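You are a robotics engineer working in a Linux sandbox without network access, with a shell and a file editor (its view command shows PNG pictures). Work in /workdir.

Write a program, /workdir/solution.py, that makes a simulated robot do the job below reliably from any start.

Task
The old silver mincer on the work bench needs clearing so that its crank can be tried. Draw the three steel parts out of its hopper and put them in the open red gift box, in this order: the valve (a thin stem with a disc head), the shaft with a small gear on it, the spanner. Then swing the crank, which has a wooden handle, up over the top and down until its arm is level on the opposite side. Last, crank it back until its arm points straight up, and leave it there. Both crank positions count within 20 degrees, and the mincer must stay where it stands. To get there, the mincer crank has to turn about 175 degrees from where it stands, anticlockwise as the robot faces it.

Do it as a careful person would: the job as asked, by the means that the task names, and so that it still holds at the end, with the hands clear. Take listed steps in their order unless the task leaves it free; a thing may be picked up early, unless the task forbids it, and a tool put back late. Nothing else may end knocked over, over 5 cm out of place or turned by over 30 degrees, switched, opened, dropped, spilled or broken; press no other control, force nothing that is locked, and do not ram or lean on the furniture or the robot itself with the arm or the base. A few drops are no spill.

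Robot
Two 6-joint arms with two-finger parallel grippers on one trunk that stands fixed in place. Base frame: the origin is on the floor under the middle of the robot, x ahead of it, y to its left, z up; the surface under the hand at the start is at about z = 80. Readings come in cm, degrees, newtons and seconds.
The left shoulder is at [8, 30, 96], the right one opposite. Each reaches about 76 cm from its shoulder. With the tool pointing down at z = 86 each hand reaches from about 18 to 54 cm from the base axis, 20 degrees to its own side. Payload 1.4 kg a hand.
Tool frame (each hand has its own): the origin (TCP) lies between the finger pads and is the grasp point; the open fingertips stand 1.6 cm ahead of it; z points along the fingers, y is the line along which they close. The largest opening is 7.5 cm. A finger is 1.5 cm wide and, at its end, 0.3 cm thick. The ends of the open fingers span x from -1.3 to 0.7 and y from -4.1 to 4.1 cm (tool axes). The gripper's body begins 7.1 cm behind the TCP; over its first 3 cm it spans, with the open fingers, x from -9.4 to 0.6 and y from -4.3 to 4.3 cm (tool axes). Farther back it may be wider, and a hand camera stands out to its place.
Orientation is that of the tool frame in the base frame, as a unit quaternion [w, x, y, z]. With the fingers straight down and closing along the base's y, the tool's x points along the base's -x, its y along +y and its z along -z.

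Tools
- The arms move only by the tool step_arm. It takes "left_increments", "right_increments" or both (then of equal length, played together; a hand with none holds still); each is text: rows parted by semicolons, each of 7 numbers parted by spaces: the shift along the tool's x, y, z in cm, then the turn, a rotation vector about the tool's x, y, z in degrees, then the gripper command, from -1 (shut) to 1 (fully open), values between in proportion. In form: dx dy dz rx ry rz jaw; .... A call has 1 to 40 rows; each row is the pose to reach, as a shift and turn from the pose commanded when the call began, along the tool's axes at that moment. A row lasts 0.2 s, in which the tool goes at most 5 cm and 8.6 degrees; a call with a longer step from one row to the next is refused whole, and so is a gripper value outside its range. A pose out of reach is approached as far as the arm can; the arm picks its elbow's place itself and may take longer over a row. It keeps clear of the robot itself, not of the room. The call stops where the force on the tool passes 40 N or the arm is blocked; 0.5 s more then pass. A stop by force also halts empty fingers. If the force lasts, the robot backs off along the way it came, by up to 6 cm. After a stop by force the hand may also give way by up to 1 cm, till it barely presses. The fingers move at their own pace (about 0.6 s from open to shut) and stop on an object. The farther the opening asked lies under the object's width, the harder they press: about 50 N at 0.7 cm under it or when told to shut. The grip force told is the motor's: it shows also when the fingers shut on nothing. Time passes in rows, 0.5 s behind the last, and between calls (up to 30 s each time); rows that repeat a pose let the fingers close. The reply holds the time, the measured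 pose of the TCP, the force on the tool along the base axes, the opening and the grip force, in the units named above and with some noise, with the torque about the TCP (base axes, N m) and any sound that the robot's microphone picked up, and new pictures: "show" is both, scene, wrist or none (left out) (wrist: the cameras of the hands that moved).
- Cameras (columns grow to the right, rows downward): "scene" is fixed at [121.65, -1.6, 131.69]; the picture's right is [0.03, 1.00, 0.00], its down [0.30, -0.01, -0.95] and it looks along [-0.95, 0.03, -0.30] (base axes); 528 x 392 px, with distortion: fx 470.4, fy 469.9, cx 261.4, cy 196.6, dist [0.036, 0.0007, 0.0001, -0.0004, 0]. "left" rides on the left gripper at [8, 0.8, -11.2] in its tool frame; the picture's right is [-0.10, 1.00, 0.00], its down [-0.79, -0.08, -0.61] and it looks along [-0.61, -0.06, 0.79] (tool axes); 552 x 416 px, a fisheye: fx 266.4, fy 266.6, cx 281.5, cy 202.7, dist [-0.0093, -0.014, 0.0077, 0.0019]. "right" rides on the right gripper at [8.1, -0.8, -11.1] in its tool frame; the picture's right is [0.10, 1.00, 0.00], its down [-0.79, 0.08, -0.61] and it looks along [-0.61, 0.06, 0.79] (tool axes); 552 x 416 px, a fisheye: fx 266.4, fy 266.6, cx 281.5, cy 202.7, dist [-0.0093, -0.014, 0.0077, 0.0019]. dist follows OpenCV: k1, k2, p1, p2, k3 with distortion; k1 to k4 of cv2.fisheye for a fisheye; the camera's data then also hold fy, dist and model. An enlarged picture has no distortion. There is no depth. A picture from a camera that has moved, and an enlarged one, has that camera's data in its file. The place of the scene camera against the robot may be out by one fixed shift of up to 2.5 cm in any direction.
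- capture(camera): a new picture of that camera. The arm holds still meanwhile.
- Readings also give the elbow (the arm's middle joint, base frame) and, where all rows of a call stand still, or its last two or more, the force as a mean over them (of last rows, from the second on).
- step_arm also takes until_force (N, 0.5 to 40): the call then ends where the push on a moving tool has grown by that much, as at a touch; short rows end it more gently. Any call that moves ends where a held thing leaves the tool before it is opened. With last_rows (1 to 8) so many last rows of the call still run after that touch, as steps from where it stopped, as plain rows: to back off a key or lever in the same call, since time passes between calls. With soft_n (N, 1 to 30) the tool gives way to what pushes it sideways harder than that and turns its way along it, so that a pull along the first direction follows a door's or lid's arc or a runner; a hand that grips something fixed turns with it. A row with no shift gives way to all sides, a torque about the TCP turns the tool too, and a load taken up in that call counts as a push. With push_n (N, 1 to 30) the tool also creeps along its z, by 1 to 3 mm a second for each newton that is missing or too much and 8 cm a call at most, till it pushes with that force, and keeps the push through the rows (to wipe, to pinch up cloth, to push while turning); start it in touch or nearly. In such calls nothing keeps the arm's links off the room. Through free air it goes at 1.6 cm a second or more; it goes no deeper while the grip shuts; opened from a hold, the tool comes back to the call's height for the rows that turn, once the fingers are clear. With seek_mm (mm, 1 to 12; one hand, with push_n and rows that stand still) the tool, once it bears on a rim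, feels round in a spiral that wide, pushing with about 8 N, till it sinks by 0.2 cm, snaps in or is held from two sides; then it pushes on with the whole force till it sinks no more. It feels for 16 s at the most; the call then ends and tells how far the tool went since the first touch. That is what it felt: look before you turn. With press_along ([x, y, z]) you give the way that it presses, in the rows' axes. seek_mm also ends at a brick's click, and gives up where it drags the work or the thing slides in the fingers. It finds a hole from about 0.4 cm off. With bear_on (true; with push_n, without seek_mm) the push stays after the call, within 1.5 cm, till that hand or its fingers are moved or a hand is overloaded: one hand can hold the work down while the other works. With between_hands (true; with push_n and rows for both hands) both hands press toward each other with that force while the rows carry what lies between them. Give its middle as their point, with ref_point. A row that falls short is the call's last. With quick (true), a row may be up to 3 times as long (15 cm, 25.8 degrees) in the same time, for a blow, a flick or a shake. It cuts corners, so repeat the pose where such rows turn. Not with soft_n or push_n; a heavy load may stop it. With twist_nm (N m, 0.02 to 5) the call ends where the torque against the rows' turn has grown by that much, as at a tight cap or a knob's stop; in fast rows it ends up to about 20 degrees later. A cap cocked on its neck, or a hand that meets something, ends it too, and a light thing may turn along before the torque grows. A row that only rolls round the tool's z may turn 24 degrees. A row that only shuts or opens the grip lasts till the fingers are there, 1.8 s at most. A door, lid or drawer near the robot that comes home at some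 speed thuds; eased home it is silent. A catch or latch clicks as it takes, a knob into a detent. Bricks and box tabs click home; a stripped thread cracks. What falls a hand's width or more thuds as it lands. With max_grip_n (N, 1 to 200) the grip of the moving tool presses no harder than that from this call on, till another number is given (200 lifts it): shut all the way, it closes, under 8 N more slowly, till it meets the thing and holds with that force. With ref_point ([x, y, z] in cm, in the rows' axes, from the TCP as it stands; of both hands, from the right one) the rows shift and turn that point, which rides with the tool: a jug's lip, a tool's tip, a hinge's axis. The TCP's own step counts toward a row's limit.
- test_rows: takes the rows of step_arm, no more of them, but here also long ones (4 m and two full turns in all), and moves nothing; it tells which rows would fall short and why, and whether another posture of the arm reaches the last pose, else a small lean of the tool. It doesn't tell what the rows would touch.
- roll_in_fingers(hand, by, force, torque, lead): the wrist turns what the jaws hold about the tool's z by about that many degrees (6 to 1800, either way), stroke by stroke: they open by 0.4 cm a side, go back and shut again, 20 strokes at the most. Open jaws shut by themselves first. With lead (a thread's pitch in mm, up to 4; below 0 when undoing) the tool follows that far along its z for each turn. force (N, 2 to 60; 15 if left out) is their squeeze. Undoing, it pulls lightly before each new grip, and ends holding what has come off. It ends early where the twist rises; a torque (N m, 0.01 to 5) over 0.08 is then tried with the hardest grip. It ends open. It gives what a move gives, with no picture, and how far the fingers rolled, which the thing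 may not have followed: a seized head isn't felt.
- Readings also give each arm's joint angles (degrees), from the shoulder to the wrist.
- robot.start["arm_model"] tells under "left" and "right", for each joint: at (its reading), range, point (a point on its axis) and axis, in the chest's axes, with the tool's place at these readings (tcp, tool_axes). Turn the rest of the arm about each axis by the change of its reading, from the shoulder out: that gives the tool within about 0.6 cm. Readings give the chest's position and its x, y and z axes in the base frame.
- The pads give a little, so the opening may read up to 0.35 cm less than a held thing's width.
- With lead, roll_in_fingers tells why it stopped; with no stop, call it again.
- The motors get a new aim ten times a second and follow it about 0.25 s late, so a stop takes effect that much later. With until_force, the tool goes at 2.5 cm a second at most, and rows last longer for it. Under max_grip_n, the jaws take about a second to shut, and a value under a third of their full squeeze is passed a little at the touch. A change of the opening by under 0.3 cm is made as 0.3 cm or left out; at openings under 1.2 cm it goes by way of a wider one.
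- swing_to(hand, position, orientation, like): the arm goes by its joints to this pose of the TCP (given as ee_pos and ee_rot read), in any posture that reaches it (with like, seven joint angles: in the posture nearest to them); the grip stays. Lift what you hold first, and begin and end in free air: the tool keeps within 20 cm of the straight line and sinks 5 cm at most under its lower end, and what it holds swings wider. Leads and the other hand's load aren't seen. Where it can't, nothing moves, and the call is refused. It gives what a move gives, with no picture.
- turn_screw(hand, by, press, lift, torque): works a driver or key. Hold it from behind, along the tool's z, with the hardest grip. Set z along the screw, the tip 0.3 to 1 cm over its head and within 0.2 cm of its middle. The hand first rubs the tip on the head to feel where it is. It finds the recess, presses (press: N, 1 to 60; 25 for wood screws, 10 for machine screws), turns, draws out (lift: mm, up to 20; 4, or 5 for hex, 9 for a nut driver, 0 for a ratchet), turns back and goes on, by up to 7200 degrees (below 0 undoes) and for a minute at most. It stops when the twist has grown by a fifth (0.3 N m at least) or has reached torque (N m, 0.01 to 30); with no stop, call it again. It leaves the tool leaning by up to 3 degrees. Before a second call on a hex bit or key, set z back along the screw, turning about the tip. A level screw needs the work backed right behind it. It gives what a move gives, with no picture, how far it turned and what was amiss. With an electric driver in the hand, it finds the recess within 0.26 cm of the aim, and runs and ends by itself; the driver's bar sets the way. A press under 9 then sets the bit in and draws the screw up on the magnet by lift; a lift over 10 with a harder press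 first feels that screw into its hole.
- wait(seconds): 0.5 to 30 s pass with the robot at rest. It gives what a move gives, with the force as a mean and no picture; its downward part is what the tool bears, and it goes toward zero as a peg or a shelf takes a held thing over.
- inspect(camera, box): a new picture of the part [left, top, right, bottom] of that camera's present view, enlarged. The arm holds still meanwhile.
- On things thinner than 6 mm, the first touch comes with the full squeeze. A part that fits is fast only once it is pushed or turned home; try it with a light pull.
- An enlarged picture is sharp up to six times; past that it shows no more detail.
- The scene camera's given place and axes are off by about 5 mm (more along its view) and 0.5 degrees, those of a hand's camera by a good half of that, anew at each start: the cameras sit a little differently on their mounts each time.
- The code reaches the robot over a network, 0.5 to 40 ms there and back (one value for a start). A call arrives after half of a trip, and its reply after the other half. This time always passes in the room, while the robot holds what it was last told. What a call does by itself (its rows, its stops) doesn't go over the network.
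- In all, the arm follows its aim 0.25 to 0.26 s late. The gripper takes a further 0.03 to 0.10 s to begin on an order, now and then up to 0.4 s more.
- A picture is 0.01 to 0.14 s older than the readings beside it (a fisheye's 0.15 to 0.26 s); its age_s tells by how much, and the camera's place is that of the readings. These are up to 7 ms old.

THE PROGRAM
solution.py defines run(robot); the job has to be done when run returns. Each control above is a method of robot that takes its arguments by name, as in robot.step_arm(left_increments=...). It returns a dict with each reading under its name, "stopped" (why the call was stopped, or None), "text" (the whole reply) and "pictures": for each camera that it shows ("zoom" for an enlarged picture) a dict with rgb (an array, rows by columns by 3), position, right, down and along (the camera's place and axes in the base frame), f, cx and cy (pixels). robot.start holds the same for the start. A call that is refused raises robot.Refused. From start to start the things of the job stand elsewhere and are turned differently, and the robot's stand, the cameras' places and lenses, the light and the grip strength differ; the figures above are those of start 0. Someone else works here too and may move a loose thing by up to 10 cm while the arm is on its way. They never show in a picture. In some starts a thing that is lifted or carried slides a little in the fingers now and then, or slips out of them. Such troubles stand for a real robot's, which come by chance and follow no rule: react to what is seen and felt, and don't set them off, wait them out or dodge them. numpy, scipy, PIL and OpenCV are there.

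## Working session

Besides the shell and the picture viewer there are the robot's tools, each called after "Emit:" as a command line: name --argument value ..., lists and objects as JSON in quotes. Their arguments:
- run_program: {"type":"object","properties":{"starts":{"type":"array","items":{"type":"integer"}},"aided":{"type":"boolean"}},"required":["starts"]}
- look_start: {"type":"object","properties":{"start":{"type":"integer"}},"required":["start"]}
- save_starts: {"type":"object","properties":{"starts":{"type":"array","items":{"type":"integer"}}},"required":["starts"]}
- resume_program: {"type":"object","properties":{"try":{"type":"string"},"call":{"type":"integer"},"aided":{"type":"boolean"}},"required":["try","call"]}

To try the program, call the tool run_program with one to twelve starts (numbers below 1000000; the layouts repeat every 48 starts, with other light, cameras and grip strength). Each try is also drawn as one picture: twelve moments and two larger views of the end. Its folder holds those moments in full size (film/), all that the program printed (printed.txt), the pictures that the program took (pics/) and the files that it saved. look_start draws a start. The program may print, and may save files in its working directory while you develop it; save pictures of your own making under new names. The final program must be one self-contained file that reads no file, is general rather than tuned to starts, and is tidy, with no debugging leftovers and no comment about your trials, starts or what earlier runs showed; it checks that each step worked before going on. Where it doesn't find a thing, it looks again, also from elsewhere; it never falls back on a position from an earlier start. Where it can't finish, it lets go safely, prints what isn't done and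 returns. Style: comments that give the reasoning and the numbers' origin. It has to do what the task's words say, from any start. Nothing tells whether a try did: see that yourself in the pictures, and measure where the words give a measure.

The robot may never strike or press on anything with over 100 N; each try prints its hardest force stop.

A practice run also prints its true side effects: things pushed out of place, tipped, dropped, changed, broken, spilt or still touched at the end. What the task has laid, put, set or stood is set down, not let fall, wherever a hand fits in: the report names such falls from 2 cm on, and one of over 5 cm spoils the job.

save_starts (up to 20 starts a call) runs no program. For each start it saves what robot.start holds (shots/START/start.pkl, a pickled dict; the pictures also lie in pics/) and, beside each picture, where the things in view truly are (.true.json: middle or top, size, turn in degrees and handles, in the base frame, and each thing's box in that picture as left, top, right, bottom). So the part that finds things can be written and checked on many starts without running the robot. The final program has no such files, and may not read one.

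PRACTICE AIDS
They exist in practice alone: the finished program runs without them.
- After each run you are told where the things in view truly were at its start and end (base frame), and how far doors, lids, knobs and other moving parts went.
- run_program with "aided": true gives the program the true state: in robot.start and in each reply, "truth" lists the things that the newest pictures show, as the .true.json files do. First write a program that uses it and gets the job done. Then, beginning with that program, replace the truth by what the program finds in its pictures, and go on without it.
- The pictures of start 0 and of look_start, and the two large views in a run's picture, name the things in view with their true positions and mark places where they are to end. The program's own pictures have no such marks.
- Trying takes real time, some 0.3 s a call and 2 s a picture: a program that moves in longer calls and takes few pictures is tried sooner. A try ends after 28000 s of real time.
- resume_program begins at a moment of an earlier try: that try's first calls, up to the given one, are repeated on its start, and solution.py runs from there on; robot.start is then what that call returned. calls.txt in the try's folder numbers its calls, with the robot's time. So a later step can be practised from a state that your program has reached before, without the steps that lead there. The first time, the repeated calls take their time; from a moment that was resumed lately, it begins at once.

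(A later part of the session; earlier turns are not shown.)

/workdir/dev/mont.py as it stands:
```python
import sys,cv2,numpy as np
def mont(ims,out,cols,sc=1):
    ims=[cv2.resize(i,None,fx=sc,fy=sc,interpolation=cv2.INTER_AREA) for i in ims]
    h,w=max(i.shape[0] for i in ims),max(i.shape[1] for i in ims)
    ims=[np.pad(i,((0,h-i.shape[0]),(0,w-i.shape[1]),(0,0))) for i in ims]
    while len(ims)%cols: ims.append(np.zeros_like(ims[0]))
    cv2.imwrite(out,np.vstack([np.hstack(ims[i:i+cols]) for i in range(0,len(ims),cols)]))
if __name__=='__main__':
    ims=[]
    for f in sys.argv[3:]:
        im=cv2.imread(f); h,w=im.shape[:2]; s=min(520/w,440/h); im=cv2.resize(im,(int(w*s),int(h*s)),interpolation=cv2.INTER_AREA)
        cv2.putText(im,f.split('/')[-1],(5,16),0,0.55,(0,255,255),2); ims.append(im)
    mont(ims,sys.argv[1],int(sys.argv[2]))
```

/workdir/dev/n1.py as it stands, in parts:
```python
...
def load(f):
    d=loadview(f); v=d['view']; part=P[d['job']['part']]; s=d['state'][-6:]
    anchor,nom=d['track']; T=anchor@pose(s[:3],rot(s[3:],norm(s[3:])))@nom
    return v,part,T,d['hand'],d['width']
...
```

```bash
cd /workdir; cat src/g_job.py; cat src/z_debug.py
```

```text
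# ----------------------------------------------------------------------- job

TRIES = 6  # for each step
LIGHT = 12  # N: a grip that lifts the crank, yet lets its handle turn between the pads


def pinch(angle):
    """The right hand on the handle, in the mincer's frame. The box's rim may be right under the handle, so the
    fingertips end no lower than that, and come down steeply enough for the camera to clear the rim. As the handle
    rises, the hand rolls with it and tilts toward level, which keeps it in reach."""
    R = rot(X, np.interp(angle, [6, 50], [0, -30])) @ pointing(0, np.interp(angle, [-15, 6, 50], [30, 48, 66]))
    return backed(pose(apply(crank_turn(angle), [-5.5, -CRANK_RADIUS, 0]), R), 0.3)


def cage(angle):
    """The left hand's fingers to both sides of the handle, along it. Past the top the hand tilts down a little,
    or the wrist would be at its limit."""
    T = crank_turn(angle) @ pose([-6.2, -CRANK_RADIUS + 1, 0], rot(X, 90) @ pointing(0, 90))
    return pose(T[:3, 3], rot(Y, np.interp(angle, [90, 180], [0, 17])) @ T[:3, :3])


class Job(Scene):
    """The left hand draws each part by its head, as only it can reach them all along their sockets. It gives the
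    part to the right hand, which takes it by the waist and so can lay it flat in the box. Then the right hand
    lifts the crank into the left one's reach, and that one turns it."""

    def __init__(self, robot):
        super().__init__(robot)
        self.refusal = robot.Refused
        self.unsure = True  # whether everything has to be looked for anew
        self.squarely = False  # whether the part is held as the hand-over or the box needs it
        self.measured = False  # whether the right hand's hold has been measured, with no trouble since
        self.caged = False  # whether the handle is between the left fingers

    def persist(self, step):
        """Does a step; after any trouble, frees the hands, looks around and tries again. Tells whether it's done."""
        for _ in range(TRIES):
            try:
                if self.unsure:
                    self.survey()
                step()
                return True
            except (Trouble, self.refusal) as trouble:
                print("Trouble:", trouble)
                self.unsure = True
        return False

    def survey(self):
        """Takes the hands to their places of rest, and finds the mincer, its crank and the box."""
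        arms = sorted((self.left, self.right), key=lambda arm: arm.laden)
        if self.part and not arms[1].laden:
            self.track_loose(self.part, self.part_pose())  # a part that was lost doesn't go along with the hand
        self.caged = self.measured = False
        for arm in arms:
            arm.withdraw()
        if not (self.belief["mincer"].any() and self.check_mincer()):
            self.find_mincer()
        self.find_crank(self.left)
        self.left.move(self.left.rest)
        if len(self.laid) < len(PARTS):
            self.find_box()
            self.see_mincer(self.right, self.right.look(), crank=True)  # ties the right arm to the left one's findings
        self.unsure = False

    def give_up(self):
        """Lays down what a hand still carries, and takes both hands away."""
        for arm in sorted((self.left, self.right), key=lambda arm: arm.laden):
            try:
                arm.withdraw()
                if arm.laden:
                    self.set_down(arm)
            except (Trouble, self.refusal) as trouble:
                print("Trouble:", trouble)

    # The parts

    def clear(self, part):
        """Takes a part from wherever it is into the box."""
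        for _ in range(10):
            if part in self.laid:
                return
            if (self.left.laden or self.right.laden) and not self.squarely:
                self.set_down(self.left if self.left.laden else self.right)
            elif self.right.laden:
                self.lay(part)
            elif self.left.laden:
                self.hand_over(part)
            elif part in self.seats:
                self.draw(part)
            else:
                self.find_part(part)
                if part not in self.laid and part not in self.seats:
                    self.pick_up(part)
        raise Trouble("the %s can't be brought into the box" % part.name)

    def carry(self, arm, hold):
        """From now on the part goes with the hand. The pads fix it across; along and between them it may be off."""
        arm.laden, self.measured = True, False
        self.track(self.part, lambda: arm.pose, inv(hold), [0.4, 0.05, 0.3], [1, 6, 2])

    def reach_for(self, arm, grasp, opening):
        """Brings a hand to about 9 cm before a grasp of the part. Gives that grasp in the part's frame."""
        arm.grip(opening)
        arm.follow(arm.way_back(grasp)[:5:-1])
        return inv(self.part_pose()) @ grasp

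    def valve_dip(self):
        """The more the fingers dip, and come from the spanner's side by as much, the more pad is under the valve's
        thin rim: 0.8 cm with none, 1.4 cm with 20 degrees. But the arm still has to reach for the pull."""
        pulled = self.mincer() @ VALVE.seat @ pose(5 * Z)
        return next((dip for dip in (20, 15, 10, 5)
                     if self.left.slack(pulled @ pose(R=rot(Z, dip)) @ left_hold(VALVE, dip)) > 0.7), 0)

    def draw(self, part):
        """Takes a part out of the hopper: from its socket, or from where it leans if it has fallen back."""
        seat, opening = self.seats[part], part.head_width + 2.5
        in_socket = seat is part.seat  # a socket leaves its part only a little play, about its mouth
        play = np.array([[0.05, 0.1, 0.15], [2, 1, 1]]) * (1 if in_socket else 4)
        dip = self.valve_dip() if part is VALVE and in_socket else 0
        self.track(part, lambda: self.mincer() @ seat @ pose(-4 * Z), pose(4 * Z, rot(Z, dip)), *play)
        arm, hold = self.left, left_hold(part, dip)
        if not in_socket:
            arm, grasp = hopper_grasp((self.left, self.right), part, self.part_pose(), self.obstacles(without=part))
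            hold = self.reach_for(arm, grasp, opening)
        for back in (8, 2.5):
            arm.move(backed(self.part_pose() @ hold, back), within=0.3)
            self.see_seated(arm)
        arm.grip(opening)  # wide open, a finger would brush the next part
        arm.move(self.part_pose() @ hold, step=0.7, within=0.15)
        # A part that is free to turn may also end up held across a thinner side.
        if not arm.shut_on(part.head_width) and (in_socket or not 0.1 < arm.width < part.head_width):
            raise Trouble("the %s hand has missed the %s" % (arm.side, part.name))
        start, T = arm.pose, self.part_pose()
        if in_socket:
            way, forces = T[:3, 2], (2, 2, 2, 3, 3, 4, 4, 5)
        else:  # the pull may be nearly level, and 4 N of that would slide the mincer
            way, forces = way_out(arm, part, T, self.obstacles(without=part)), (1.5, 1.5, 2, 2, 2.5)
        self.ease_out(arm, way, forces)
        del self.seats[part]
        self.squarely = in_socket
        self.carry(arm, hold)
        # It rises by its own length, to pass over the other parts. At a far mincer the hand has to tip up for that.
        top = shifted(start, 10.5 / way[2] * way)
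        top = max((backed(top, back) @ pose(R=rot(Y, -tip)) for back in (0, 2, 4, 6) for tip in (0, 8, 16)),
                  key=lambda T: min(arm.slack(T), 1))
        arm.move(top, step=0.7, within=1.5)
        self.belief.loosen("mincer", [0.2, 0.2, 0, 1])
        arm.move(backed(top, 8))

    def ease_out(self, arm, way, forces):
        """Pulls with one force after another until the part has left its socket, which is under 3 cm deep. A part
        wedges under a side load of over a seventh of the pull, so the pull is kept straight."""
        start, risen = arm.pose, 0
        for force in forces:
            arm.pull([shifted(start, (risen + by) * way) for by in np.arange(0, 1.6, 0.25)], force)
            risen = (arm.pose[:3, 3] - start[:3, 3]) @ way
            if risen > 3.7:
                return
        arm.send([arm.joints])  # no more pull, or the hand would spring up as it lets go
        raise Trouble("the %s sticks in the hopper" % self.part.name)

    def laying(self, part, held, width):
        rods = mincer_rods(self.mincer(), self.angle())
        return Laying(self.right, part, held, width + 1, self.box(), self.laid.values(), rods).best()

    def choose_hold(self, part):
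        """The right hand's hold on the part, and the width there. By the waist, the part is laid flat. Where the
        handle stands over the box and leaves too little room for that, it goes in head first, held by its tail."""
        best, worth = None, -np.inf
        holds = (right_hold(part.waist_at, LEAD), part.waist_width), (right_hold(-4.2, 55), part.tail_width)
        for hold, width in holds:
            merit = self.laying(part, inv(hold), width)[1]
            if merit > worth:
                best, worth = (hold, width), merit
            if worth > 0.6:
                break
        if best is None:
            raise Trouble("there is no way into the box for the " + part.name)
        return best

    def meeting(self):
        """The right tool's pose where the hands meet: over the bench, above the crank and before the hopper."""
        return pose(apply(self.mincer(), [-8, -4, 17]), pointing(45, 90))

    def hand_over(self, part):
        left, right = self.left, self.right
        hold, width = self.choose_hold(part)
        left.move(self.meeting() @ inv(hold) @ inv(self.nominal), within=0.6)
        self.measure_part(lambda: self.see_loose(left))
        right.grip(4.5)
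        right.move(backed(self.part_pose() @ hold, 9))
        right.move(backed(self.part_pose() @ hold, 5), within=0.4)
        self.see_held(right, left)
        right.move(backed(self.part_pose() @ hold, 2.5), within=0.3)
        if not any([self.see_held(left, right), self.see_held(right, left)]):
            raise Trouble("the %s isn't seen between the hands" % part.name)
        right.move(self.part_pose() @ hold, step=0.7, within=0.15)
        if not right.shut_on(width):
            self.belief.loosen("part", [0.5, 0, 0.5, 0, 6, 0])
            raise Trouble("the right hand has missed the " + part.name)
        left.grip(part.head_width + 2.5)
        self.carry(right, hold)
        left.move(backed(left.pose, 6), step=1.5)
        left.grip(7.5)
        self.measure_in_right()

    def measure_part(self, see):
        """Finds a held part with the function see; where that fails, allows for a slide and looks again."""
        if not see():
            self.belief.loosen("part", [1, 0.1, 1, 3, 15, 3])
            if not see():
                raise Trouble("the %s isn't seen in the hand" % self.part.name)

    def measure_in_right(self):
        """Measures how the right hand holds its part, with the left camera, which sees it from the side."""
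        self.measure_part(lambda: self.see_held(self.left, self.right))
        self.measured = True
        self.left.move(shifted(self.left.pose, [-2, 10, 2]))

    def show_part(self):
        """Brings the part in the right hand before the left camera, to measure it anew."""
        self.right.move(self.meeting())
        self.left.move(backed(pose(self.part_pose()[:3, 3] + 4 * Z, pointing(-45, 90)), 8))
        self.belief.loosen("part", [0.5, 0, 0.5, 0, 8, 0])
        self.measure_in_right()

    def height(self):
        return self.right.pose[2, 3] - self.box()[2, 3]

    def on_way(self, way, height):
        """The tool's pose on a way into the box, at a height over the bench."""
        return self.box() @ tool_poses(np.array([[np.interp(height, way[:, 2], column) for column in way.T]]))[0]

    def before_way(self, way, up, back):
        top = self.on_way(way, way[-1, 2])
        return shifted(top, up * Z - back * unit((top[:3, 3] - self.right.base) * [1, 1, 0]))

    def come_over_box(self, part):
        """Plans the way into the box and goes to just before it, until a look from there finds the box where
        the plan had it. Gives that way, or None where there is none."""
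        arm = self.right
        for _ in range(5):
            box, (way, _) = self.box(), self.laying(part, inv(arm.pose) @ self.part_pose(), arm.width + 0.2)
            if way is None:
                return None
            if norm(self.before_way(way, 2, 4)[:3, 3] - arm.pose[:3, 3]) > 4:
                arm.move(self.before_way(way, 7, 7))
            arm.move(self.before_way(way, 2, 4), within=0.6)
            if not self.check_box():
                self.find_box()
            elif norm(self.box()[:3, 3] - box[:3, 3]) < 0.8:
                return way
        raise Trouble("the gift box doesn't stay in one place")

    def descend(self, way, to):
        """Goes down the way to a height, or until something holds the hand up. It goes 1.5 cm at a time, so that
        it can't press on the light box with more than a few newtons, and comes back to the way before each."""
        arm, goal = self.right, self.height()
        while goal > to:
            for _ in range(3):
                here = self.on_way(way, self.height())
                if norm(here[:2, 3] - arm.pose[:2, 3]) > 0.3:
                    arm.move(here)
            goal = max(min(goal, self.height()) - 1.5, to)
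            for _ in range(3):
                arm.move(self.on_way(way, goal), step=0.8)
                if self.height() < goal + 0.5:
                    break
            else:
                return

    def lay(self, part):
        """Lays the part in the right hand on the box's floor."""
        arm = self.right
        if not self.measured:
            self.show_part()
        way = self.come_over_box(part)
        if way is None:  # not with this hold, so the part has to be taken anew
            self.set_down(arm)
            return
        width, box, top = arm.width, self.box(), way[-1, 2]
        try:
            arm.move(self.on_way(way, top), step=2)
            self.descend(way, top - 4.5)  # to about 1 cm over the rim
            if not self.check_box() or norm(self.box()[:3, 3] - box[:3, 3]) > 1.5:
                raise Trouble("the gift box has moved")
            if self.seems_slid():
                raise Trouble("the %s may have slid in the fingers" % part.name)
            self.descend(way, way[0, 2])
            # It may come to rest on the valve's disc, the highest thing in the box; anything higher is the rim.
            if apply(inv(self.box()) @ self.part_pose(), part.shape.corners)[:, 2].min() > BOX_FLOOR + 4:
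                raise Trouble("the %s is held up over the box's floor" % part.name)
            self.laid[part] = inv(self.box()) @ self.part_pose()
            arm.grip(width + 1.2)
        finally:
            arm.follow([self.on_way(way, height) for height in [*np.arange(self.height() + 1, top, 1.2), top]])
        # The near wall or another part may hide it in the box; then the fingers tell whether it has stayed there.
        if not self.search_floor(part) and arm.shut_on(width):
            del self.laid[part]
            arm.laden = True
            raise Trouble("the %s has come up with the fingers" % part.name)
        arm.move(self.before_way(way, 2, 4))
        arm.grip(7.5)
        arm.move(self.before_way(way, 8, 9))

    def pick_up(self, part):
        """Takes a part from the bench. Only with a plain grasp of the right hand does it go on to be measured."""
        obstacles = self.obstacles()
        arm, grasp, opening, held, plain = bench_grasp((self.right, self.left), part, self.part_pose(), obstacles)
        hold = self.reach_for(arm, grasp, opening)
        for back in (7, 3):
            arm.move(backed(self.part_pose() @ hold, back), step=1.5, within=0.3)
            if not self.see_loose(arm, good=0.22):  # seen end on, the outline is a poor one
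                raise Trouble("the %s isn't seen from close by" % part.name)
        arm.move(backed(self.part_pose() @ hold, 1.2), step=0.6, within=0.2)
        arm.move(backed(self.part_pose() @ hold, -0.5), step=0.6)  # the tips touch the bench with a newton or two
        by_waist = arm.shut_on(part.lying_width(part.waist_at))
        if not 0.1 < arm.width < opening - 1:
            raise Trouble("the %s hand has missed the %s" % (arm.side, part.name))
        self.carry(arm, inv(held))
        way = arm.way_back(arm.pose, self.meeting())
        self.squarely = plain and by_waist and room_for(arm, way[2:], laden_points(arm, part, held), obstacles) > 0.2
        if self.squarely:
            arm.follow(way)

    def set_down(self, arm):
        """Lays the part in a hand on the free bench before the mincer. One that is still on the bench is drawn
        there under the crank, if there is room for that."""
        plan = partial(bench_place, arm, self.part, inv(arm.pose) @ self.part_pose(), self.mincer(), self.right,
                       self.obstacles())
        place = plan(arm.pose) if arm.pose[2, 3] < BENCH + 4 else None
        if place is not None:
            arm.follow(low_way(arm.pose, place))
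        else:
            arm.withdraw()
            place = plan()
            if place is None:
                raise Trouble("there is no room on the bench for the " + self.part.name)
            arm.follow(arm.way_back(place)[:0:-1])
        arm.move(place, step=0.6, within=0.4)
        self.track_loose(self.part, self.part_pose())
        arm.grip(arm.width + 1.2)
        arm.withdraw()

    # The crank

    def swing(self, arm, hold, to):
        """Takes the hand along the crank's circle, 3 degrees a row. The crank is about where the hand gets to."""
        def hand_angle():
            _, y, z = apply(inv(self.mincer()), arm.pose[:3, 3])
            return 90 + np.degrees(np.arctan2(y, z))

        start = hand_angle()
        arm.follow([self.mincer() @ hold(angle) for angle in np.linspace(start, to, 2 + int(abs(to - start) / 3))[1:]])
        self.belief.reset("crank", hand_angle(), 3)

    def come_to_handle(self, arm, hold, backs):
        for back in backs:
            arm.move(backed(self.mincer() @ hold(self.angle()), back), within=0.4)
            if not self.see_crank(arm, arm.look()):
                raise Trouble("the crank isn't where it was")
        arm.move(self.mincer() @ hold(self.angle()), step=1, within=0.25)
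        if not arm.shut_on(HANDLE_WIDTH, LIGHT):
            raise Trouble("the %s hand has missed the handle" % arm.side)

    def lift_crank(self):
        """The right hand lifts the handle to the angle that both arms reach best. Friction holds it there."""
        left, right = self.left, self.right
        change = max(range(35, 56, 5), key=lambda angle: min(right.slack(backed(self.mincer() @ pinch(angle), 5)),
                                                             left.slack(self.mincer() @ cage(angle - 5))))
        right.grip(5.5)
        right.move(backed(self.mincer() @ pinch(self.angle()), 12))
        self.come_to_handle(right, pinch, (10, 4))
        self.swing(right, pinch, change)
        right.grip(6)
        right.move(backed(right.pose, 5), step=1.5)
        right.move(shifted(right.pose, [-7, -5, 2]))
        right.move(right.rest)
        self.find_crank(left)

    def cage_handle(self):
        """The left fingers feel for the handle and then stand 0.9 cm off it on both sides. So they turn the crank
        but can't pull the loose mincer along where the hand strays from the circle."""
        arm = self.left
        if not self.check_mincer():
            raise Trouble("the mincer isn't where it was")
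        self.find_crank(arm)
        if self.angle() < 25 or arm.slack(self.mincer() @ cage(self.angle())) < 0:
            self.lift_crank()
        self.come_to_handle(arm, cage, (9, 4))
        arm.grip(4.2)
        self.caged = True

    def push_crank(self, goal):
        """Turns the crank to an angle, with a look at least every 45 degrees."""
        if not self.caged:
            self.cage_handle()
        for _ in range(8):
            left_to_go = goal - self.angle()
            if abs(left_to_go) < 4:
                return
            # The finger that pushes stands 3 degrees behind the hand's middle.
            self.swing(self.left, cage, self.angle() + np.clip(left_to_go, -45, 45) + 3 * np.sign(left_to_go))
            if not self.see_crank(self.left, self.left.look()):
                raise Trouble("the handle has left the fingers")
        raise Trouble("the crank doesn't come to %d degrees" % goal)

    def crank_back(self):
        """Turns the crank upright, and checks from a distance that it stays so."""
        arm = self.left
        self.push_crank(90)
        self.caged = False
        arm.grip(7.5)
        arm.move(backed(arm.pose, 9), step=1.5)
        if not self.check_mincer():
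            raise Trouble("the mincer isn't where it was")
        self.find_crank(arm)
        if abs(self.angle() - 90) > 10:  # half of what the task allows
            raise Trouble("the crank hasn't stayed upright")
        arm.move(arm.rest)


def run(robot):
    job = Job(robot)
    steps = [("the %s into the gift box" % part.name, partial(job.clear, part)) for part in PARTS]
    steps += [("the crank over to level", partial(job.push_crank, 180)), ("the crank back to upright", job.crank_back)]
    for done, (_, step) in enumerate(steps):
        if not job.persist(step):
            job.give_up()
            print("Not done:", "; ".join(name for name, _ in steps[done:]))
            return
    print("Done: the three parts are in the gift box, and the crank has been over and stands upright.")


# ======== development hooks (never part of the final file)
import pickle, time, os, traceback
np.set_printoptions(suppress=True, precision=2, linewidth=170)
_LOG = None; _N = [0]; _KEEP = []
def log(*a):
    global _LOG
    if _LOG is None: _LOG = open('log.txt', 'w')
    print(*a, file=_LOG, flush=True)
def overlay(view, items, flip=True):
    im = view.rgb[..., ::-1].copy()
    for shape, T, col, screens in items:
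        m = Match(view, shape, T, np.zeros(3), screens, np.zeros(6)); m.sample(3)
        for u in m.trace()[1]:
            if 0 <= u[0] < im.shape[1] - 1 and 0 <= u[1] < im.shape[0] - 1: im[int(u[1] + .5), int(u[0] + .5)] = col
    return im[::-1, ::-1].copy() if flip else im
_fit = fit
def fit(view, shape, guess, centre, doubt, screens=(), **kw):
    t = time.time(); m = _fit(view, shape, guess, centre, doubt, screens, **kw)
    names = [f.name for f in traceback.extract_stack()[:-1]]
    if names[-1] == 'score' or kw.get('finalists') == 3: return m
    who = [n for n in names if n not in ('sight', '<listcomp>', '<genexpr>', 'best_fit', '<lambda>')][-1]
    _N[0] += 1
    if who == 'search_part': log('DIST %d %.2f' % (_N[0], m.distinctness()), m.pose[:3, 3])
    log('  fit %d %s q %.2f n %d score %.0f d %s %s chi %.1f (%.1fs)' % (_N[0], who, m.quality, m.count, m.score, m.d[:3], np.degrees(m.d[3:]), m.d @ inv(doubt) @ m.d, time.time() - t))
    if SAVE and who in ('search_part', 'see_loose'): pickle.dump(dict(pose=m.pose, points=m.points, along=m.along, q=m.quality, who=who), open('m%03d.pkl' % _N[0], 'wb'))
    if SAVE:
        im = overlay(view, [(shape, m.pose, (0, 255, 0), screens)])
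        cv2.putText(im, '%d %s %.2f' % (_N[0], who, m.quality), (3, 14), 0, .5, (255, 255, 0), 1); cv2.imwrite('f%03d.jpg' % _N[0], im, [1, 93])
    return m
SAVE = __name__ != 'offline'
_send, _move, _look = Arm.send, Arm.move, Arm.look
def send(self, aims, **kw):
    try: ok = _send(self, aims, **kw)
    except Trouble as t: log('STOP', t, self.pose[:3, 3]); raise
    r = self.reply; s = self.side
    snd = [l for l in r['text'].split('\n') if 'sound' in l.lower() or 'heard' in l.lower()]
    log('    %6.1f %s n%d p %s w %.2f/%.1f g %.0f F %s lead %s %s %s' % (r['clock'], s[0], len(aims), self.pose[:3, 3], self.width, self.opening, r[s + '_grasp_force'], np.array(r[s + '_wrist_force']), self.aim - self.joints, r['stopped'] or '', snd or ''))
    if not ok: log('REACH', [f.name for f in traceback.extract_stack()[-5:-1]], self.joints, [l[-70:] for l in r['text'].split('\n') if 'out of reach' in l])
    if snd: log('HEARD', snd)
    return ok
def move(self, goal, *a, **kw):
    _move(self, goal, *a, **kw); e = nudge_between(goal, self.pose, goal[:3, 3])
    log('  move', self.side, traceback.extract_stack()[-2].name, goal[:3, 3], 'err', e[:3], '%.1f' % np.degrees(norm(e[3:])), 'slack %.1f' % self.slack(goal))
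def look(self, *a, **kw):
    v = _look(self, *a, **kw)
    if KEEP:
        _N[0] += 1
        who = [f.name for f in traceback.extract_stack()[:-1] if f.name != 'close_up'][-1]
        pickle.dump(dict(view={k: x for k, x in v.__dict__.items() if k not in ('maps', 'shades')}, hand=self.pose, joints=self.joints, width=self.width, side=self.side, who=who, state=self.belief.state.copy(), truth=_TRUTH.copy(), cov=self.belief.covariance.copy(), arms=_JOB and {a.side: (a.joints, a.width, a.mount, a.laden, a.lens.pose) for a in (_JOB[0].left, _JOB[0].right)}, track=_JOB and _JOB[0].part and (_JOB[0].anchor(), _JOB[0].nominal), job=_JOB and dict(seats={p.name: T for p, T in _JOB[0].seats.items()}, part=_JOB[0].part and _JOB[0].part.name)), open('v%03d.pkl' % _N[0], 'wb'))
    return v
KEEP = True
_TRUTH, _JOB = {}, []
_init = Job.__init__
def _job_init(self, robot):
    for n in ('capture', 'inspect'):
        def g(_f=getattr(robot, n), **kw):
            r = _f(**kw); _TRUTH.clear(); _TRUTH.update({x['name']: x for x in r.get('truth', []) if x['name'] in ('engine valve', 'pinion shaft', 'old spanner')}); return r
        try: setattr(robot, n, g)
        except Exception: pass
    _init(self, robot); _JOB.append(self)
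Job.__init__ = _job_init
Arm.send, Arm.move, Arm.look = send, move, look
def _trace(name, after):
    f = getattr(Job, name)
    def g(self, *a, **kw):
        log('> ' + name, *[getattr(x, 'name', getattr(x, 'side', x if np.ndim(x) < 2 and not callable(x) else '')) for x in a])
        try: r = f(self, *a, **kw)
        except Exception as t: log('TROUBLE in', name, repr(t)); raise
        if after: log('NOTE', name, after(self, r, *a))
        return r
    setattr(Job, name, g)
_held = lambda j, arm: nudge_between(np.eye(4), inv(j.nominal) @ inv(arm.pose) @ j.part_pose(), np.zeros(3)) * [1, 1, 1, 57, 57, 57]
_where = lambda j: '%s at %s axis %s' % (j.part.name, j.part_pose()[:3, 3], j.part_pose()[:3, 2])
for _n, _a in dict(survey=lambda j, r: (j.belief['mincer'], j.angle(), j.belief['box']), draw=None, ease_out=None, hand_over=None, lay=None, pick_up=None, set_down=lambda j, r, a: _where(j), show_part=None,
        find_part=lambda j, r, p: (_where(j), 'laid' if p in j.laid else 'seated' if p in j.seats else 'bench'), search_hopper=None, search_box_for=None, search_bench=None,
        search_floor=lambda j, r, p: (r, j.laid.get(p, np.eye(4))[:3, 3]), measure_in_right=lambda j, r: _held(j, j.right), laying=lambda j, r, *a: round(r[1], 2),
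        seems_slid=lambda j, r: (round(norm(j.ends_seen[-1] - unit(min(apply(inv(j.right.pose @ j.right.mount @ j.right.lens.pose) @ j.part_pose(), [5 * Z, -5 * Z]), key=norm))), 3), r), descend=lambda j, r, way, to: round(j.height() - to, 1),
        find_crank=lambda j, r, a: round(j.angle(), 1), swing=lambda j, r, a, h, to: (round(to), round(j.angle(), 1)), push_crank=lambda j, r, g: round(j.angle(), 1), lift_crank=None, give_up=None).items(): _trace(_n, _a)
def truth(r, name):
    for x in r.get('truth', []):
        if x['name'] == name and (name != 'gift box' or x['size'][2] > 5): return x
```

```bash
cd /workdir; cat dev/lib.py; cat dev/mk.sh dev/final.sh; cat dev/x_slip.py dev/x_slip2.py dev/x_slip3.py; ls runs | tr '\n' ' ' | cut -c1-3000; du -sh runs; df -h . | tail -1
```

```text
"""load the sources for offline tests"""
import sys,glob,os,pickle,json
sys.path.insert(0,'/workdir/dev')
from mont import mont
_g={'__name__':'offline'}
for f in sorted(glob.glob('/workdir/src/[a-y]_*.py')): exec(compile(open(f).read(),f,'exec'),_g)
_src=open('/workdir/src/z_debug.py').read()
exec(_src[_src.index('def overlay'):_src.index('_fit = fit')]+_src[_src.index('def truth'):],_g)
globals().update({k:v for k,v in _g.items() if not k.startswith('__')})
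np.set_printoptions(suppress=True,precision=2,linewidth=170)
def start(s): return pickle.load(open(f'/workdir/shots/{s}/start.pkl','rb'))
def things(s):
    out={}
    for x in json.load(open(f'/workdir/shots/{s}/pics/000_scene.true.json'))['things']:
        if x['name']!='gift box' or x['size'][2]>5: out[x['name']]=x
    return out
def loadview(f):
    d=pickle.load(open(f,'rb')); v=View.__new__(View); v.__dict__.update(d['view'],maps={}); v.shades=blurred(np.log(v.rgb.astype(np.float32)+25),0.9); d['view']=v; return d
class Fake:
    def __init__(s,n): s.start=start(n)
#!/bin/bash
cd /workdir; cat src/[a-y]_*.py src/z_debug.py "$@" > solution.py
#!/bin/bash
cd /workdir; cat src/[a-y]_*.py | sed -e :a -e '/^\n*$/{$d;N;ba' -e '}' > solution.py

# practice fault: each part is let go once at a random moment of its carry
_send2 = Arm.send
_F = dict(rng=None, rows={}, due={})
def send2(self, aims, **kw):
    j = _JOB[0] if _JOB else None
    if j and self.laden and j.part is not None:
        if _F['rng'] is None: _F['rng'] = np.random.default_rng(int(self.robot.start['pictures']['scene']['rgb'].astype(int).sum()) + SALT)
        n = j.part.name
        due = _F['due'].setdefault(n, int(_F['rng'].integers(1, 36))); done = _F['rows'].get(n, 0)
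        _F['rows'][n] = done + len(aims)
        if done < due <= done + len(aims):
            _send2(self, aims[:due - done], **kw)
            log('FAULT drop', n, self.side, 'row', due, 'at', j.part_pose()[:3, 3])
            self.robot.step_arm(**{self.side + '_increments': '0 0 0 0 0 0 %.2f' % ((self.width + 1.5) / 3.75 - 1)})
            self.robot.wait(seconds=1)
            return _send2(self, [self.aim])
    return _send2(self, aims, **kw)
Arm.send = send2
SALT = 5

# practice fault: each part is let go once while it is drawn, at a random height
_send2 = Arm.send
_F = dict(rng=None, due={}, z0={}, done=set())
def send2(self, aims, **kw):
    j = _JOB[0] if _JOB else None
    names = [f.name for f in traceback.extract_stack()]
    if j and 'draw' in names and self.opening == 0 and 'shut_on' not in names and j.part.name not in _F['done']:
        if _F['rng'] is None: _F['rng'] = np.random.default_rng(int(self.robot.start['pictures']['scene']['rgb'].astype(int).sum()) + SALT)
        n = j.part.name
        due = _F['due'].setdefault(n, _F['rng'].uniform(3.5, 9)); z0 = _F['z0'].setdefault(n, self.pose[2, 3])
        zs = [tool_pose(self.base, a - (self.aim - self.joints) + self.offsets)[2, 3] - z0 for a in aims]
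        k = next((i for i, z in enumerate(zs) if z > due), None)
        if k is not None:
            _send2(self, aims[:k + 1], **kw); _F['done'].add(n)
            log('FAULT drop', n, self.side, 'risen %.1f' % (self.pose[2, 3] - z0))
            self.robot.step_arm(**{self.side + '_increments': '0 0 0 0 0 0 %.2f' % ((self.width + 1.0) / 3.75 - 1)})
            self.robot.wait(seconds=1)
            _send2(self, [self.aim])
            if self.width < 0.1: raise Trouble('the held thing left the tool')
            log('FAULT regripped'); return True
    return _send2(self, aims, **kw)
Arm.send = send2
SALT = 0

# practice fault: each part is let go once over the crank, to rehearse the awkward pick-ups
_lay3 = Job.lay
_F = dict(rng=None, done=set())
def lay3(self, part):
    if part.name not in _F['done']:
        arm = self.right; _F['done'].add(part.name)
        if _F['rng'] is None: _F['rng'] = np.random.default_rng(int(arm.robot.start['pictures']['scene']['rgb'].astype(int).sum()) + SALT)
        spot = apply(self.mincer(), [_F['rng'].uniform(-7, -3), _F['rng'].choice([-8, -10, -12, -22]), 14.5])
        if norm(spot[:2] - self.box()[:2, 3]) < 13: spot = apply(self.mincer(), [-4, -7, 14.5])
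        arm.move(pose(spot, pointing(30, 70)))
        log('FAULT drop', part.name, 'at', apply(inv(self.mincer()), self.part_pose()[:3, 3]))
        arm.robot.step_arm(right_increments='0 0 0 0 0 0 %.2f' % ((arm.width + 1.5) / 3.75 - 1))
        arm.robot.wait(seconds=1)
        arm.send([arm.aim])
    return _lay3(self, part)
Job.lay = lay3
_bg = bench_grasp
def bench_grasp(arms, part, T, ob):
    t = time.time(); j = _JOB[0]
    try: r = _bg(arms, part, T, ob)
    except Trouble: log('FAULT nograsp', (inv(j.mincer()) @ T)[:2, 3], bearing(0 * Z, T[:3, 2])); raise
    log('FAULT grasp', (inv(j.mincer()) @ T)[:2, 3], 'yaw %.0f' % bearing(0 * Z, T[:3, 2]), r[0].side, 'at %.1f open %.1f' % (inv(r[3])[2, 3], r[2]), r[4], 'z', r[1][:3, 2], '%.0fs' % (time.time() - t)); return r
SALT = 0
002_start1 005_start0 006_start18 006_start27 006_start42 006_start43 006_start45 006_start6 007_start16 007_start22 007_start3 008_start16 009_start16 009_start22 010_start2 011_start2 012_start2 013_start0 013_start22 013_start23 013_start9 014_start9 015_start1 015_start10 015_start11 015_start3 015_start4 015_start40 015_start5 015_start6 015_start7 015_start8 016_start1022 016_start2029 016_start3041 016_start55 016_start69 016_start70 016_start78 016_start84 016_start87 016_start92 017_start0 017_start2029 017_start55 018_start2029 019_start2029 020_start2029 021_start0 021_start1022 021_start2029 021_start55 022_start0 022_start1022 022_start3 022_start55 023_start108 023_start109 023_start110 023_start111 023_start113 023_start115 023_start116 023_start117 023_start119 023_start120 023_start121 023_start55 024_start110 024_start115 024_start116 024_start117 024_start119 024_start55 025_start117 025_start119 025_start122 025_start123 025_start124 025_start125 025_start126 025_start136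 026_start0 026_start110 026_start122 026_start22 026_start23 026_start45 026_start55 026_start7 027_start110 027_start117 027_start119 027_start120 027_start122 027_start125 027_start22 027_start23 027_start40 027_start55 028_start0 028_start111 028_start23 028_start3 028_start45 028_start7 029_start1 029_start2 029_start4 029_start5 029_start6 029_start8 030_start4821 030_start4831 030_start4832 030_start4833 030_start4834 030_start4835 030_start4837 030_start4838 030_start4841 030_start4844 030_start4846 030_start4847 031_start4821 031_start4847 032_start125 032_start23 032_start4821 032_start4832 032_start4844 032_start4847 033_start9600 033_start9607 033_start9612 033_start9614 033_start9619 033_start9621 033_start9622 033_start9623 033_start9630 033_start9636 033_start9640 033_start9644 034_start9640 035_start9640 036_start9640 037_start9601 037_start9602 037_start9603 037_start9604 037_start9605 037_start9606 037_start9608 037_start9609 037_start9610 037_start9611 037_start9613 037_start9688 038_start9609 039_start9615 039_start9616 039_start9617 039_start9618 039_start9620 039_start9624 039_start9625 039_start9626 039_start9627 039_start9628 039_start9629 039_start9631 040_start9628 041_start9609 041_start9615 041_start9628 042_start32 042_start33 042_start35 042_start37 042_start38 042_start39 
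15G	runs
/dev/vda        252G   17G   65G  21% /
```

```bash
cd /workdir; cat > dev/b0.py <<'EOF'
import sys; sys.path.insert(0,'dev')
from lib import *
import collections
rows=[]
for d in sorted(glob.glob('runs/*')):
    fs=sorted(glob.glob(d+'/v*.pkl')+glob.glob(d+'/*/v*.pkl'))
    if not fs: continue
    c=collections.Counter(); t=0
    for f in fs:
        try: x=pickle.load(open(f,'rb'))
        except Exception as e: continue
        if x.get('who')=='search_part':
            c['n']+=1; c['truth']+=bool(x.get('truth')); c['arms']+=bool(x.get('arms'))
            rows.append(f)
    print(d,len(fs),dict(c))
pickle.dump(rows,open('dev/sp_files.pkl','wb'))
EOF
time python dev/b0.py | awk '/truth.: [1-9]/'
```

```text
runs/022_start0 65 {'n': 32, 'truth': 32, 'arms': 0}
runs/022_start1022 302 {'n': 240, 'truth': 240, 'arms': 0}
runs/022_start3 100 {'n': 28, 'truth': 28, 'arms': 0}
runs/022_start55 267 {'n': 230, 'truth': 230, 'arms': 0}
runs/023_start108 93 {'n': 6, 'truth': 6, 'arms': 0}
runs/023_start109 86 {'n': 6, 'truth': 6, 'arms': 0}
runs/023_start110 42 {'n': 4, 'truth': 4, 'arms': 0}
runs/023_start111 91 {'n': 6, 'truth': 6, 'arms': 0}
runs/023_start113 97 {'n': 6, 'truth': 6, 'arms': 0}
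runs/023_start116 80 {'n': 6, 'truth': 6, 'arms': 0}
runs/023_start117 59 {'n': 6, 'truth': 6, 'arms': 0}
runs/023_start119 61 {'n': 6, 'truth': 6, 'arms': 0}
runs/023_start120 69 {'n': 6, 'truth': 6, 'arms': 0}
runs/023_start121 90 {'n': 6, 'truth': 6, 'arms': 0}
runs/023_start55 65 {'n': 6, 'truth': 6, 'arms': 0}
runs/024_start110 60 {'n': 6, 'truth': 6, 'arms': 0}
runs/024_start115 60 {'n': 6, 'truth': 6, 'arms': 0}
runs/024_start116 60 {'n': 6, 'truth': 6, 'arms': 0}
runs/024_start117 60 {'n': 6, 'truth': 6, 'arms': 0}
runs/024_start119 61 {'n': 6, 'truth': 6, 'arms': 0}
runs/024_start55 58 {'n': 6, 'truth': 6, 'arms': 0}
runs/025_start117 60 {'n': 6, 'truth': 6, 'arms': 6}
runs/025_start119 60 {'n': 6, 'truth': 6, 'arms': 6}
runs/025_start122 61 {'n': 6, 'truth': 6, 'arms': 6}
runs/025_start123 60 {'n': 6, 'truth': 6, 'arms': 6}
runs/025_start124 60 {'n': 6, 'truth': 6, 'arms': 6}
runs/025_start125 60 {'n': 6, 'truth': 6, 'arms': 6}
runs/025_start126 60 {'n': 6, 'truth': 6, 'arms': 6}
runs/025_start136 61 {'n': 6, 'truth': 6, 'arms': 6}
runs/026_start0 74 {'n': 30, 'truth': 30, 'arms': 30}
runs/026_start110 257 {'n': 230, 'truth': 230, 'arms': 230}
runs/026_start122 259 {'n': 230, 'truth': 230, 'arms': 230}
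runs/026_start22 219 {'n': 190, 'truth': 190, 'arms': 190}
runs/026_start23 256 {'n': 212, 'truth': 212, 'arms': 212}
runs/026_start45 229 {'n': 202, 'truth': 202, 'arms': 202}
runs/026_start55 72 {'n': 6, 'truth': 6, 'arms': 6}
runs/026_start7 249 {'n': 192, 'truth': 192, 'arms': 192}
runs/027_start110 61 {'n': 6, 'truth': 6, 'arms': 6}
runs/027_start117 60 {'n': 6, 'truth': 6, 'arms': 6}
runs/027_start119 61 {'n': 6, 'truth': 6, 'arms': 6}
runs/027_start120 60 {'n': 6, 'truth': 6, 'arms': 6}
runs/027_start122 60 {'n': 6, 'truth': 6, 'arms': 6}
runs/027_start125 60 {'n': 6, 'truth': 6, 'arms': 6}
runs/027_start22 60 {'n': 6, 'truth': 6, 'arms': 6}
runs/027_start23 61 {'n': 6, 'truth': 6, 'arms': 6}
runs/027_start40 60 {'n': 6, 'truth': 6, 'arms': 6}
runs/027_start55 59 {'n': 6, 'truth': 6, 'arms': 6}
runs/028_start0 66 {'n': 6, 'truth': 6, 'arms': 6}
runs/028_start111 64 {'n': 6, 'truth': 6, 'arms': 6}
runs/028_start23 73 {'n': 6, 'truth': 6, 'arms': 6}
runs/028_start3 62 {'n': 6, 'truth': 6, 'arms': 6}
runs/028_start45 63 {'n': 6, 'truth': 6, 'arms': 6}
runs/028_start7 65 {'n': 6, 'truth': 6, 'arms': 6}
runs/029_start1 239 {'n': 210, 'truth': 210, 'arms': 210}
runs/029_start2 247 {'n': 210, 'truth': 210, 'arms': 210}
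runs/029_start4 254 {'n': 220, 'truth': 220, 'arms': 220}
runs/029_start5 293 {'n': 232, 'truth': 232, 'arms': 232}
runs/029_start6 105 {'n': 60, 'truth': 60, 'arms': 60}
runs/029_start8 314 {'n': 242, 'truth': 242, 'arms': 242}
runs/031_start4821 60 {'n': 6, 'truth': 6, 'arms': 6}
runs/031_start4847 70 {'n': 6, 'truth': 6, 'arms': 6}
runs/032_start125 67 {'n': 8, 'truth': 8, 'arms': 8}
runs/032_start23 58 {'n': 6, 'truth': 6, 'arms': 6}
runs/032_start4821 57 {'n': 6, 'truth': 6, 'arms': 6}
runs/032_start4832 57 {'n': 6, 'truth': 6, 'arms': 6}
runs/032_start4844 57 {'n': 6, 'truth': 6, 'arms': 6}
runs/032_start4847 57 {'n': 6, 'truth': 6, 'arms': 6}
runs/041_start9609 70 {'n': 14, 'truth': 14, 'arms': 14}
runs/041_start9615 56 {'n': 6, 'truth': 6, 'arms': 6}
runs/041_start9628 57 {'n': 6, 'truth': 6, 'arms': 6}
runs/042_start32 180 {'n': 90, 'truth': 90, 'arms': 90}
runs/042_start33 254 {'n': 220, 'truth': 220, 'arms': 220}
runs/042_start35 292 {'n': 204, 'truth': 204, 'arms': 204}
runs/042_start37 252 {'n': 220, 'truth': 220, 'arms': 220}
runs/042_start38 264 {'n': 230, 'truth': 230, 'arms': 230}
runs/042_start39 72 {'n': 42, 'truth': 42, 'arms': 42}
real	0m41.231s
user	0m2.161s
sys	0m4.067s
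```

```bash
cd /workdir; cat > dev/b1.py <<'EOF'
import sys; sys.path.insert(0,'dev')
from lib import *
fs=pickle.load(open('dev/sp_files.pkl','rb'))
NAME={'valve':'engine valve','shaft':'pinion shaft','spanner':'old spanner'}
import collections
by=collections.defaultdict(list)
for f in fs: by[f.split('/')[1]].append(f)
rows=[]
for run,l in by.items():
    for k,f in enumerate(l):
        x=pickle.load(open(f,'rb'))
        if not x.get('arms') or not x.get('truth') or not x.get('job'): continue
        if k%2: continue
        p=x['job']['part']; t=x['truth'].get(NAME[p])
        if t is None: continue
        rows.append((f,l[k+1] if k+1<len(l) else None,p,t))
pickle.dump(rows,open('dev/sp_rows.pkl','wb'))
print(len(rows)); print(rows[-1]); 
c=collections.Counter((r[0].split('/')[1],r[2],tuple(np.round(r[3].get('middle',r[3].get('top')),0))) for r in rows if r[3].get('middle',r[3].get('top'))[2]<84)
for k,v in c.items():
    if v>1: print(k[0],k[1],[float(a) for a in k[2]],v)
EOF
time python dev/b1.py
```

```text
1846
('runs/042_start39/v127.pkl', 'runs/042_start39/v128.pkl', 'valve', {'name': 'engine valve', 'centre': [73.9, 0.3, 95.6], 'size': [3.5, 3.5, 10.8], 'yaw': 68.0, 'tilt': 49, 'foot_top_z': [90.3, 100.9]})Traceback (most recent call last):
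  File "/workdir/dev/b1.py", line 19, in <module>
    c=collections.Counter((r[0].split('/')[1],r[2],tuple(np.round(r[3].get('middle',r[3].get('top')),0))) for r in rows if r[3].get('middle',r[3].get('top'))[2]<84)
    self.update(iterable, **kwds)
    ~~~~~~~~~~~^^^^^^^^^^^^^^^^^^
    _count_elements(self, iterable)
    ~~~~~~~~~~~~~~~^^^^^^^^^^^^^^^^
  File "/workdir/dev/b1.py", line 19, in <genexpr>
    c=collections.Counter((r[0].split('/')[1],r[2],tuple(np.round(r[3].get('middle',r[3].get('top')),0))) for r in rows if r[3].get('middle',r[3].get('top'))[2]<84)
                                                                                                                           ~~~~~~~~~~~~~~~~~~~~~~~~~~~~~~~~~~^^^
TypeError: 'NoneType' object is not subscriptable

real	0m3.666s
user	0m0.921s
sys	0m1.174s
```

```bash
cd /workdir; cat > dev/b2.py <<'EOF'
import sys; sys.path.insert(0,'dev')
from lib import *
import collections
rows=pickle.load(open('dev/sp_rows.pkl','rb'))
c=collections.defaultdict(list)
for r in rows:
    t=r[3]
    if t['centre'][2]<84 and t['centre'][2]>70: c[(r[0].split('/')[1],r[2],tuple(float(a) for a in np.round(t['centre'],0)),t.get('tilt'),t['yaw'])].append(r[0].split('/')[-1][1:4])
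for k,v in c.items():
    if len(v)>1 or k[0]>'04': print(*k,len(v),v[:6])
EOF
python dev/b2.py
```

```text
026_start0 shaft (53.0, -5.0, 81.0) 90 63.0 14 ['079', '083', '087', '091', '095', '099']
026_start110 valve (76.0, -4.0, 81.0) 82 -140.0 115 ['028', '032', '036', '040', '044', '048']
026_start122 valve (60.0, 4.0, 81.0) 82 49.0 115 ['028', '032', '036', '040', '044', '048']
026_start22 valve (97.0, 14.0, 83.0) 106 -110.0 95 ['028', '032', '036', '040', '044', '048']
026_start23 shaft (74.0, -2.0, 81.0) 90 -100.0 105 ['079', '083', '087', '091', '095', '099']
029_start1 valve (80.0, 14.0, 81.0) 82 78.0 105 ['028', '032', '036', '040', '044', '048']
029_start5 valve (43.0, -8.0, 81.0) 80 88.0 2 ['028', '032']
029_start5 spanner (73.0, 9.0, 80.0) 90 -113.0 110 ['122', '126', '134', '138', '142', '146']
029_start6 shaft (49.0, -21.0, 81.0) 90 -38.0 8 ['168', '172', '176', '180', '192', '204']
029_start8 valve (56.0, -34.0, 81.0) 82 43.0 9 ['047', '051', '055', '059', '063', '067']
041_start9609 valve (54.0, -45.0, 81.0) 82 -112.0 1 ['043']
041_start9609 shaft (55.0, -41.0, 82.0) 90 -88.0 1 ['076']
041_start9609 spanner (49.0, -6.0, 80.0) 90 -23.0 4 ['111', '115', '119', '123']
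041_start9609 spanner (55.0, -43.0, 81.0) 95 -106.0 1 ['141']
041_start9615 valve (49.0, -36.0, 81.0) 82 -62.0 1 ['043']
041_start9615 shaft (48.0, -38.0, 82.0) 90 55.0 1 ['076']
041_start9615 spanner (49.0, -34.0, 81.0) 85 -8.0 1 ['109']
041_start9628 valve (62.0, -27.0, 81.0) 82 -81.0 1 ['043']
041_start9628 shaft (63.0, -25.0, 82.0) 90 98.0 1 ['076']
041_start9628 spanner (63.0, -25.0, 81.0) 85 -11.0 1 ['109']
042_start32 valve (67.0, 12.0, 81.0) 82 -60.0 28 ['045', '049', '053', '057', '061', '065']
042_start32 valve (44.0, 12.0, 81.0) 82 7.0 3 ['169', '173', '177']
042_start32 valve (50.0, -39.0, 81.0) 82 -45.0 1 ['195']
042_start32 shaft (45.0, -6.0, 81.0) 90 119.0 1 ['230']
042_start32 shaft (52.0, -37.0, 82.0) 90 88.0 1 ['248']
042_start32 spanner (50.0, 3.0, 80.0) 90 -158.0 4 ['283', '287', '291', '299']
042_start32 spanner (50.0, 3.0, 80.0) 90 -159.0 3 ['315', '319', '327']
042_start32 spanner (44.0, 1.0, 80.0) 90 -81.0 3 ['335', '339', '343']
042_start32 spanner (50.0, -38.0, 81.0) 85 95.0 1 ['361']
042_start35 valve (67.0, 16.0, 81.0) 82 80.0 23 ['045', '049', '053', '057', '061', '065']
042_start35 valve (55.0, 18.0, 81.0) 82 138.0 3 ['149', '153', '157']
042_start35 valve (53.0, 2.0, 81.0) 82 130.0 1 ['165']
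042_start35 valve (50.0, -22.0, 81.0) 82 110.0 1 ['183']
042_start35 shaft (56.0, -14.0, 81.0) 90 -67.0 3 ['218', '222', '226']
042_start35 shaft (54.0, 1.0, 81.0) 90 120.0 64 ['234', '238', '242', '246', '250', '254']
042_start35 shaft (50.0, -25.0, 82.0) 94 66.0 1 ['528']
042_start35 spanner (66.0, -1.0, 80.0) 90 39.0 6 ['563', '567', '579', '591', '603', '615']
042_start38 valve (71.0, -14.0, 81.0) 83 -35.0 115 ['045', '049', '053', '057', '061', '065']
```

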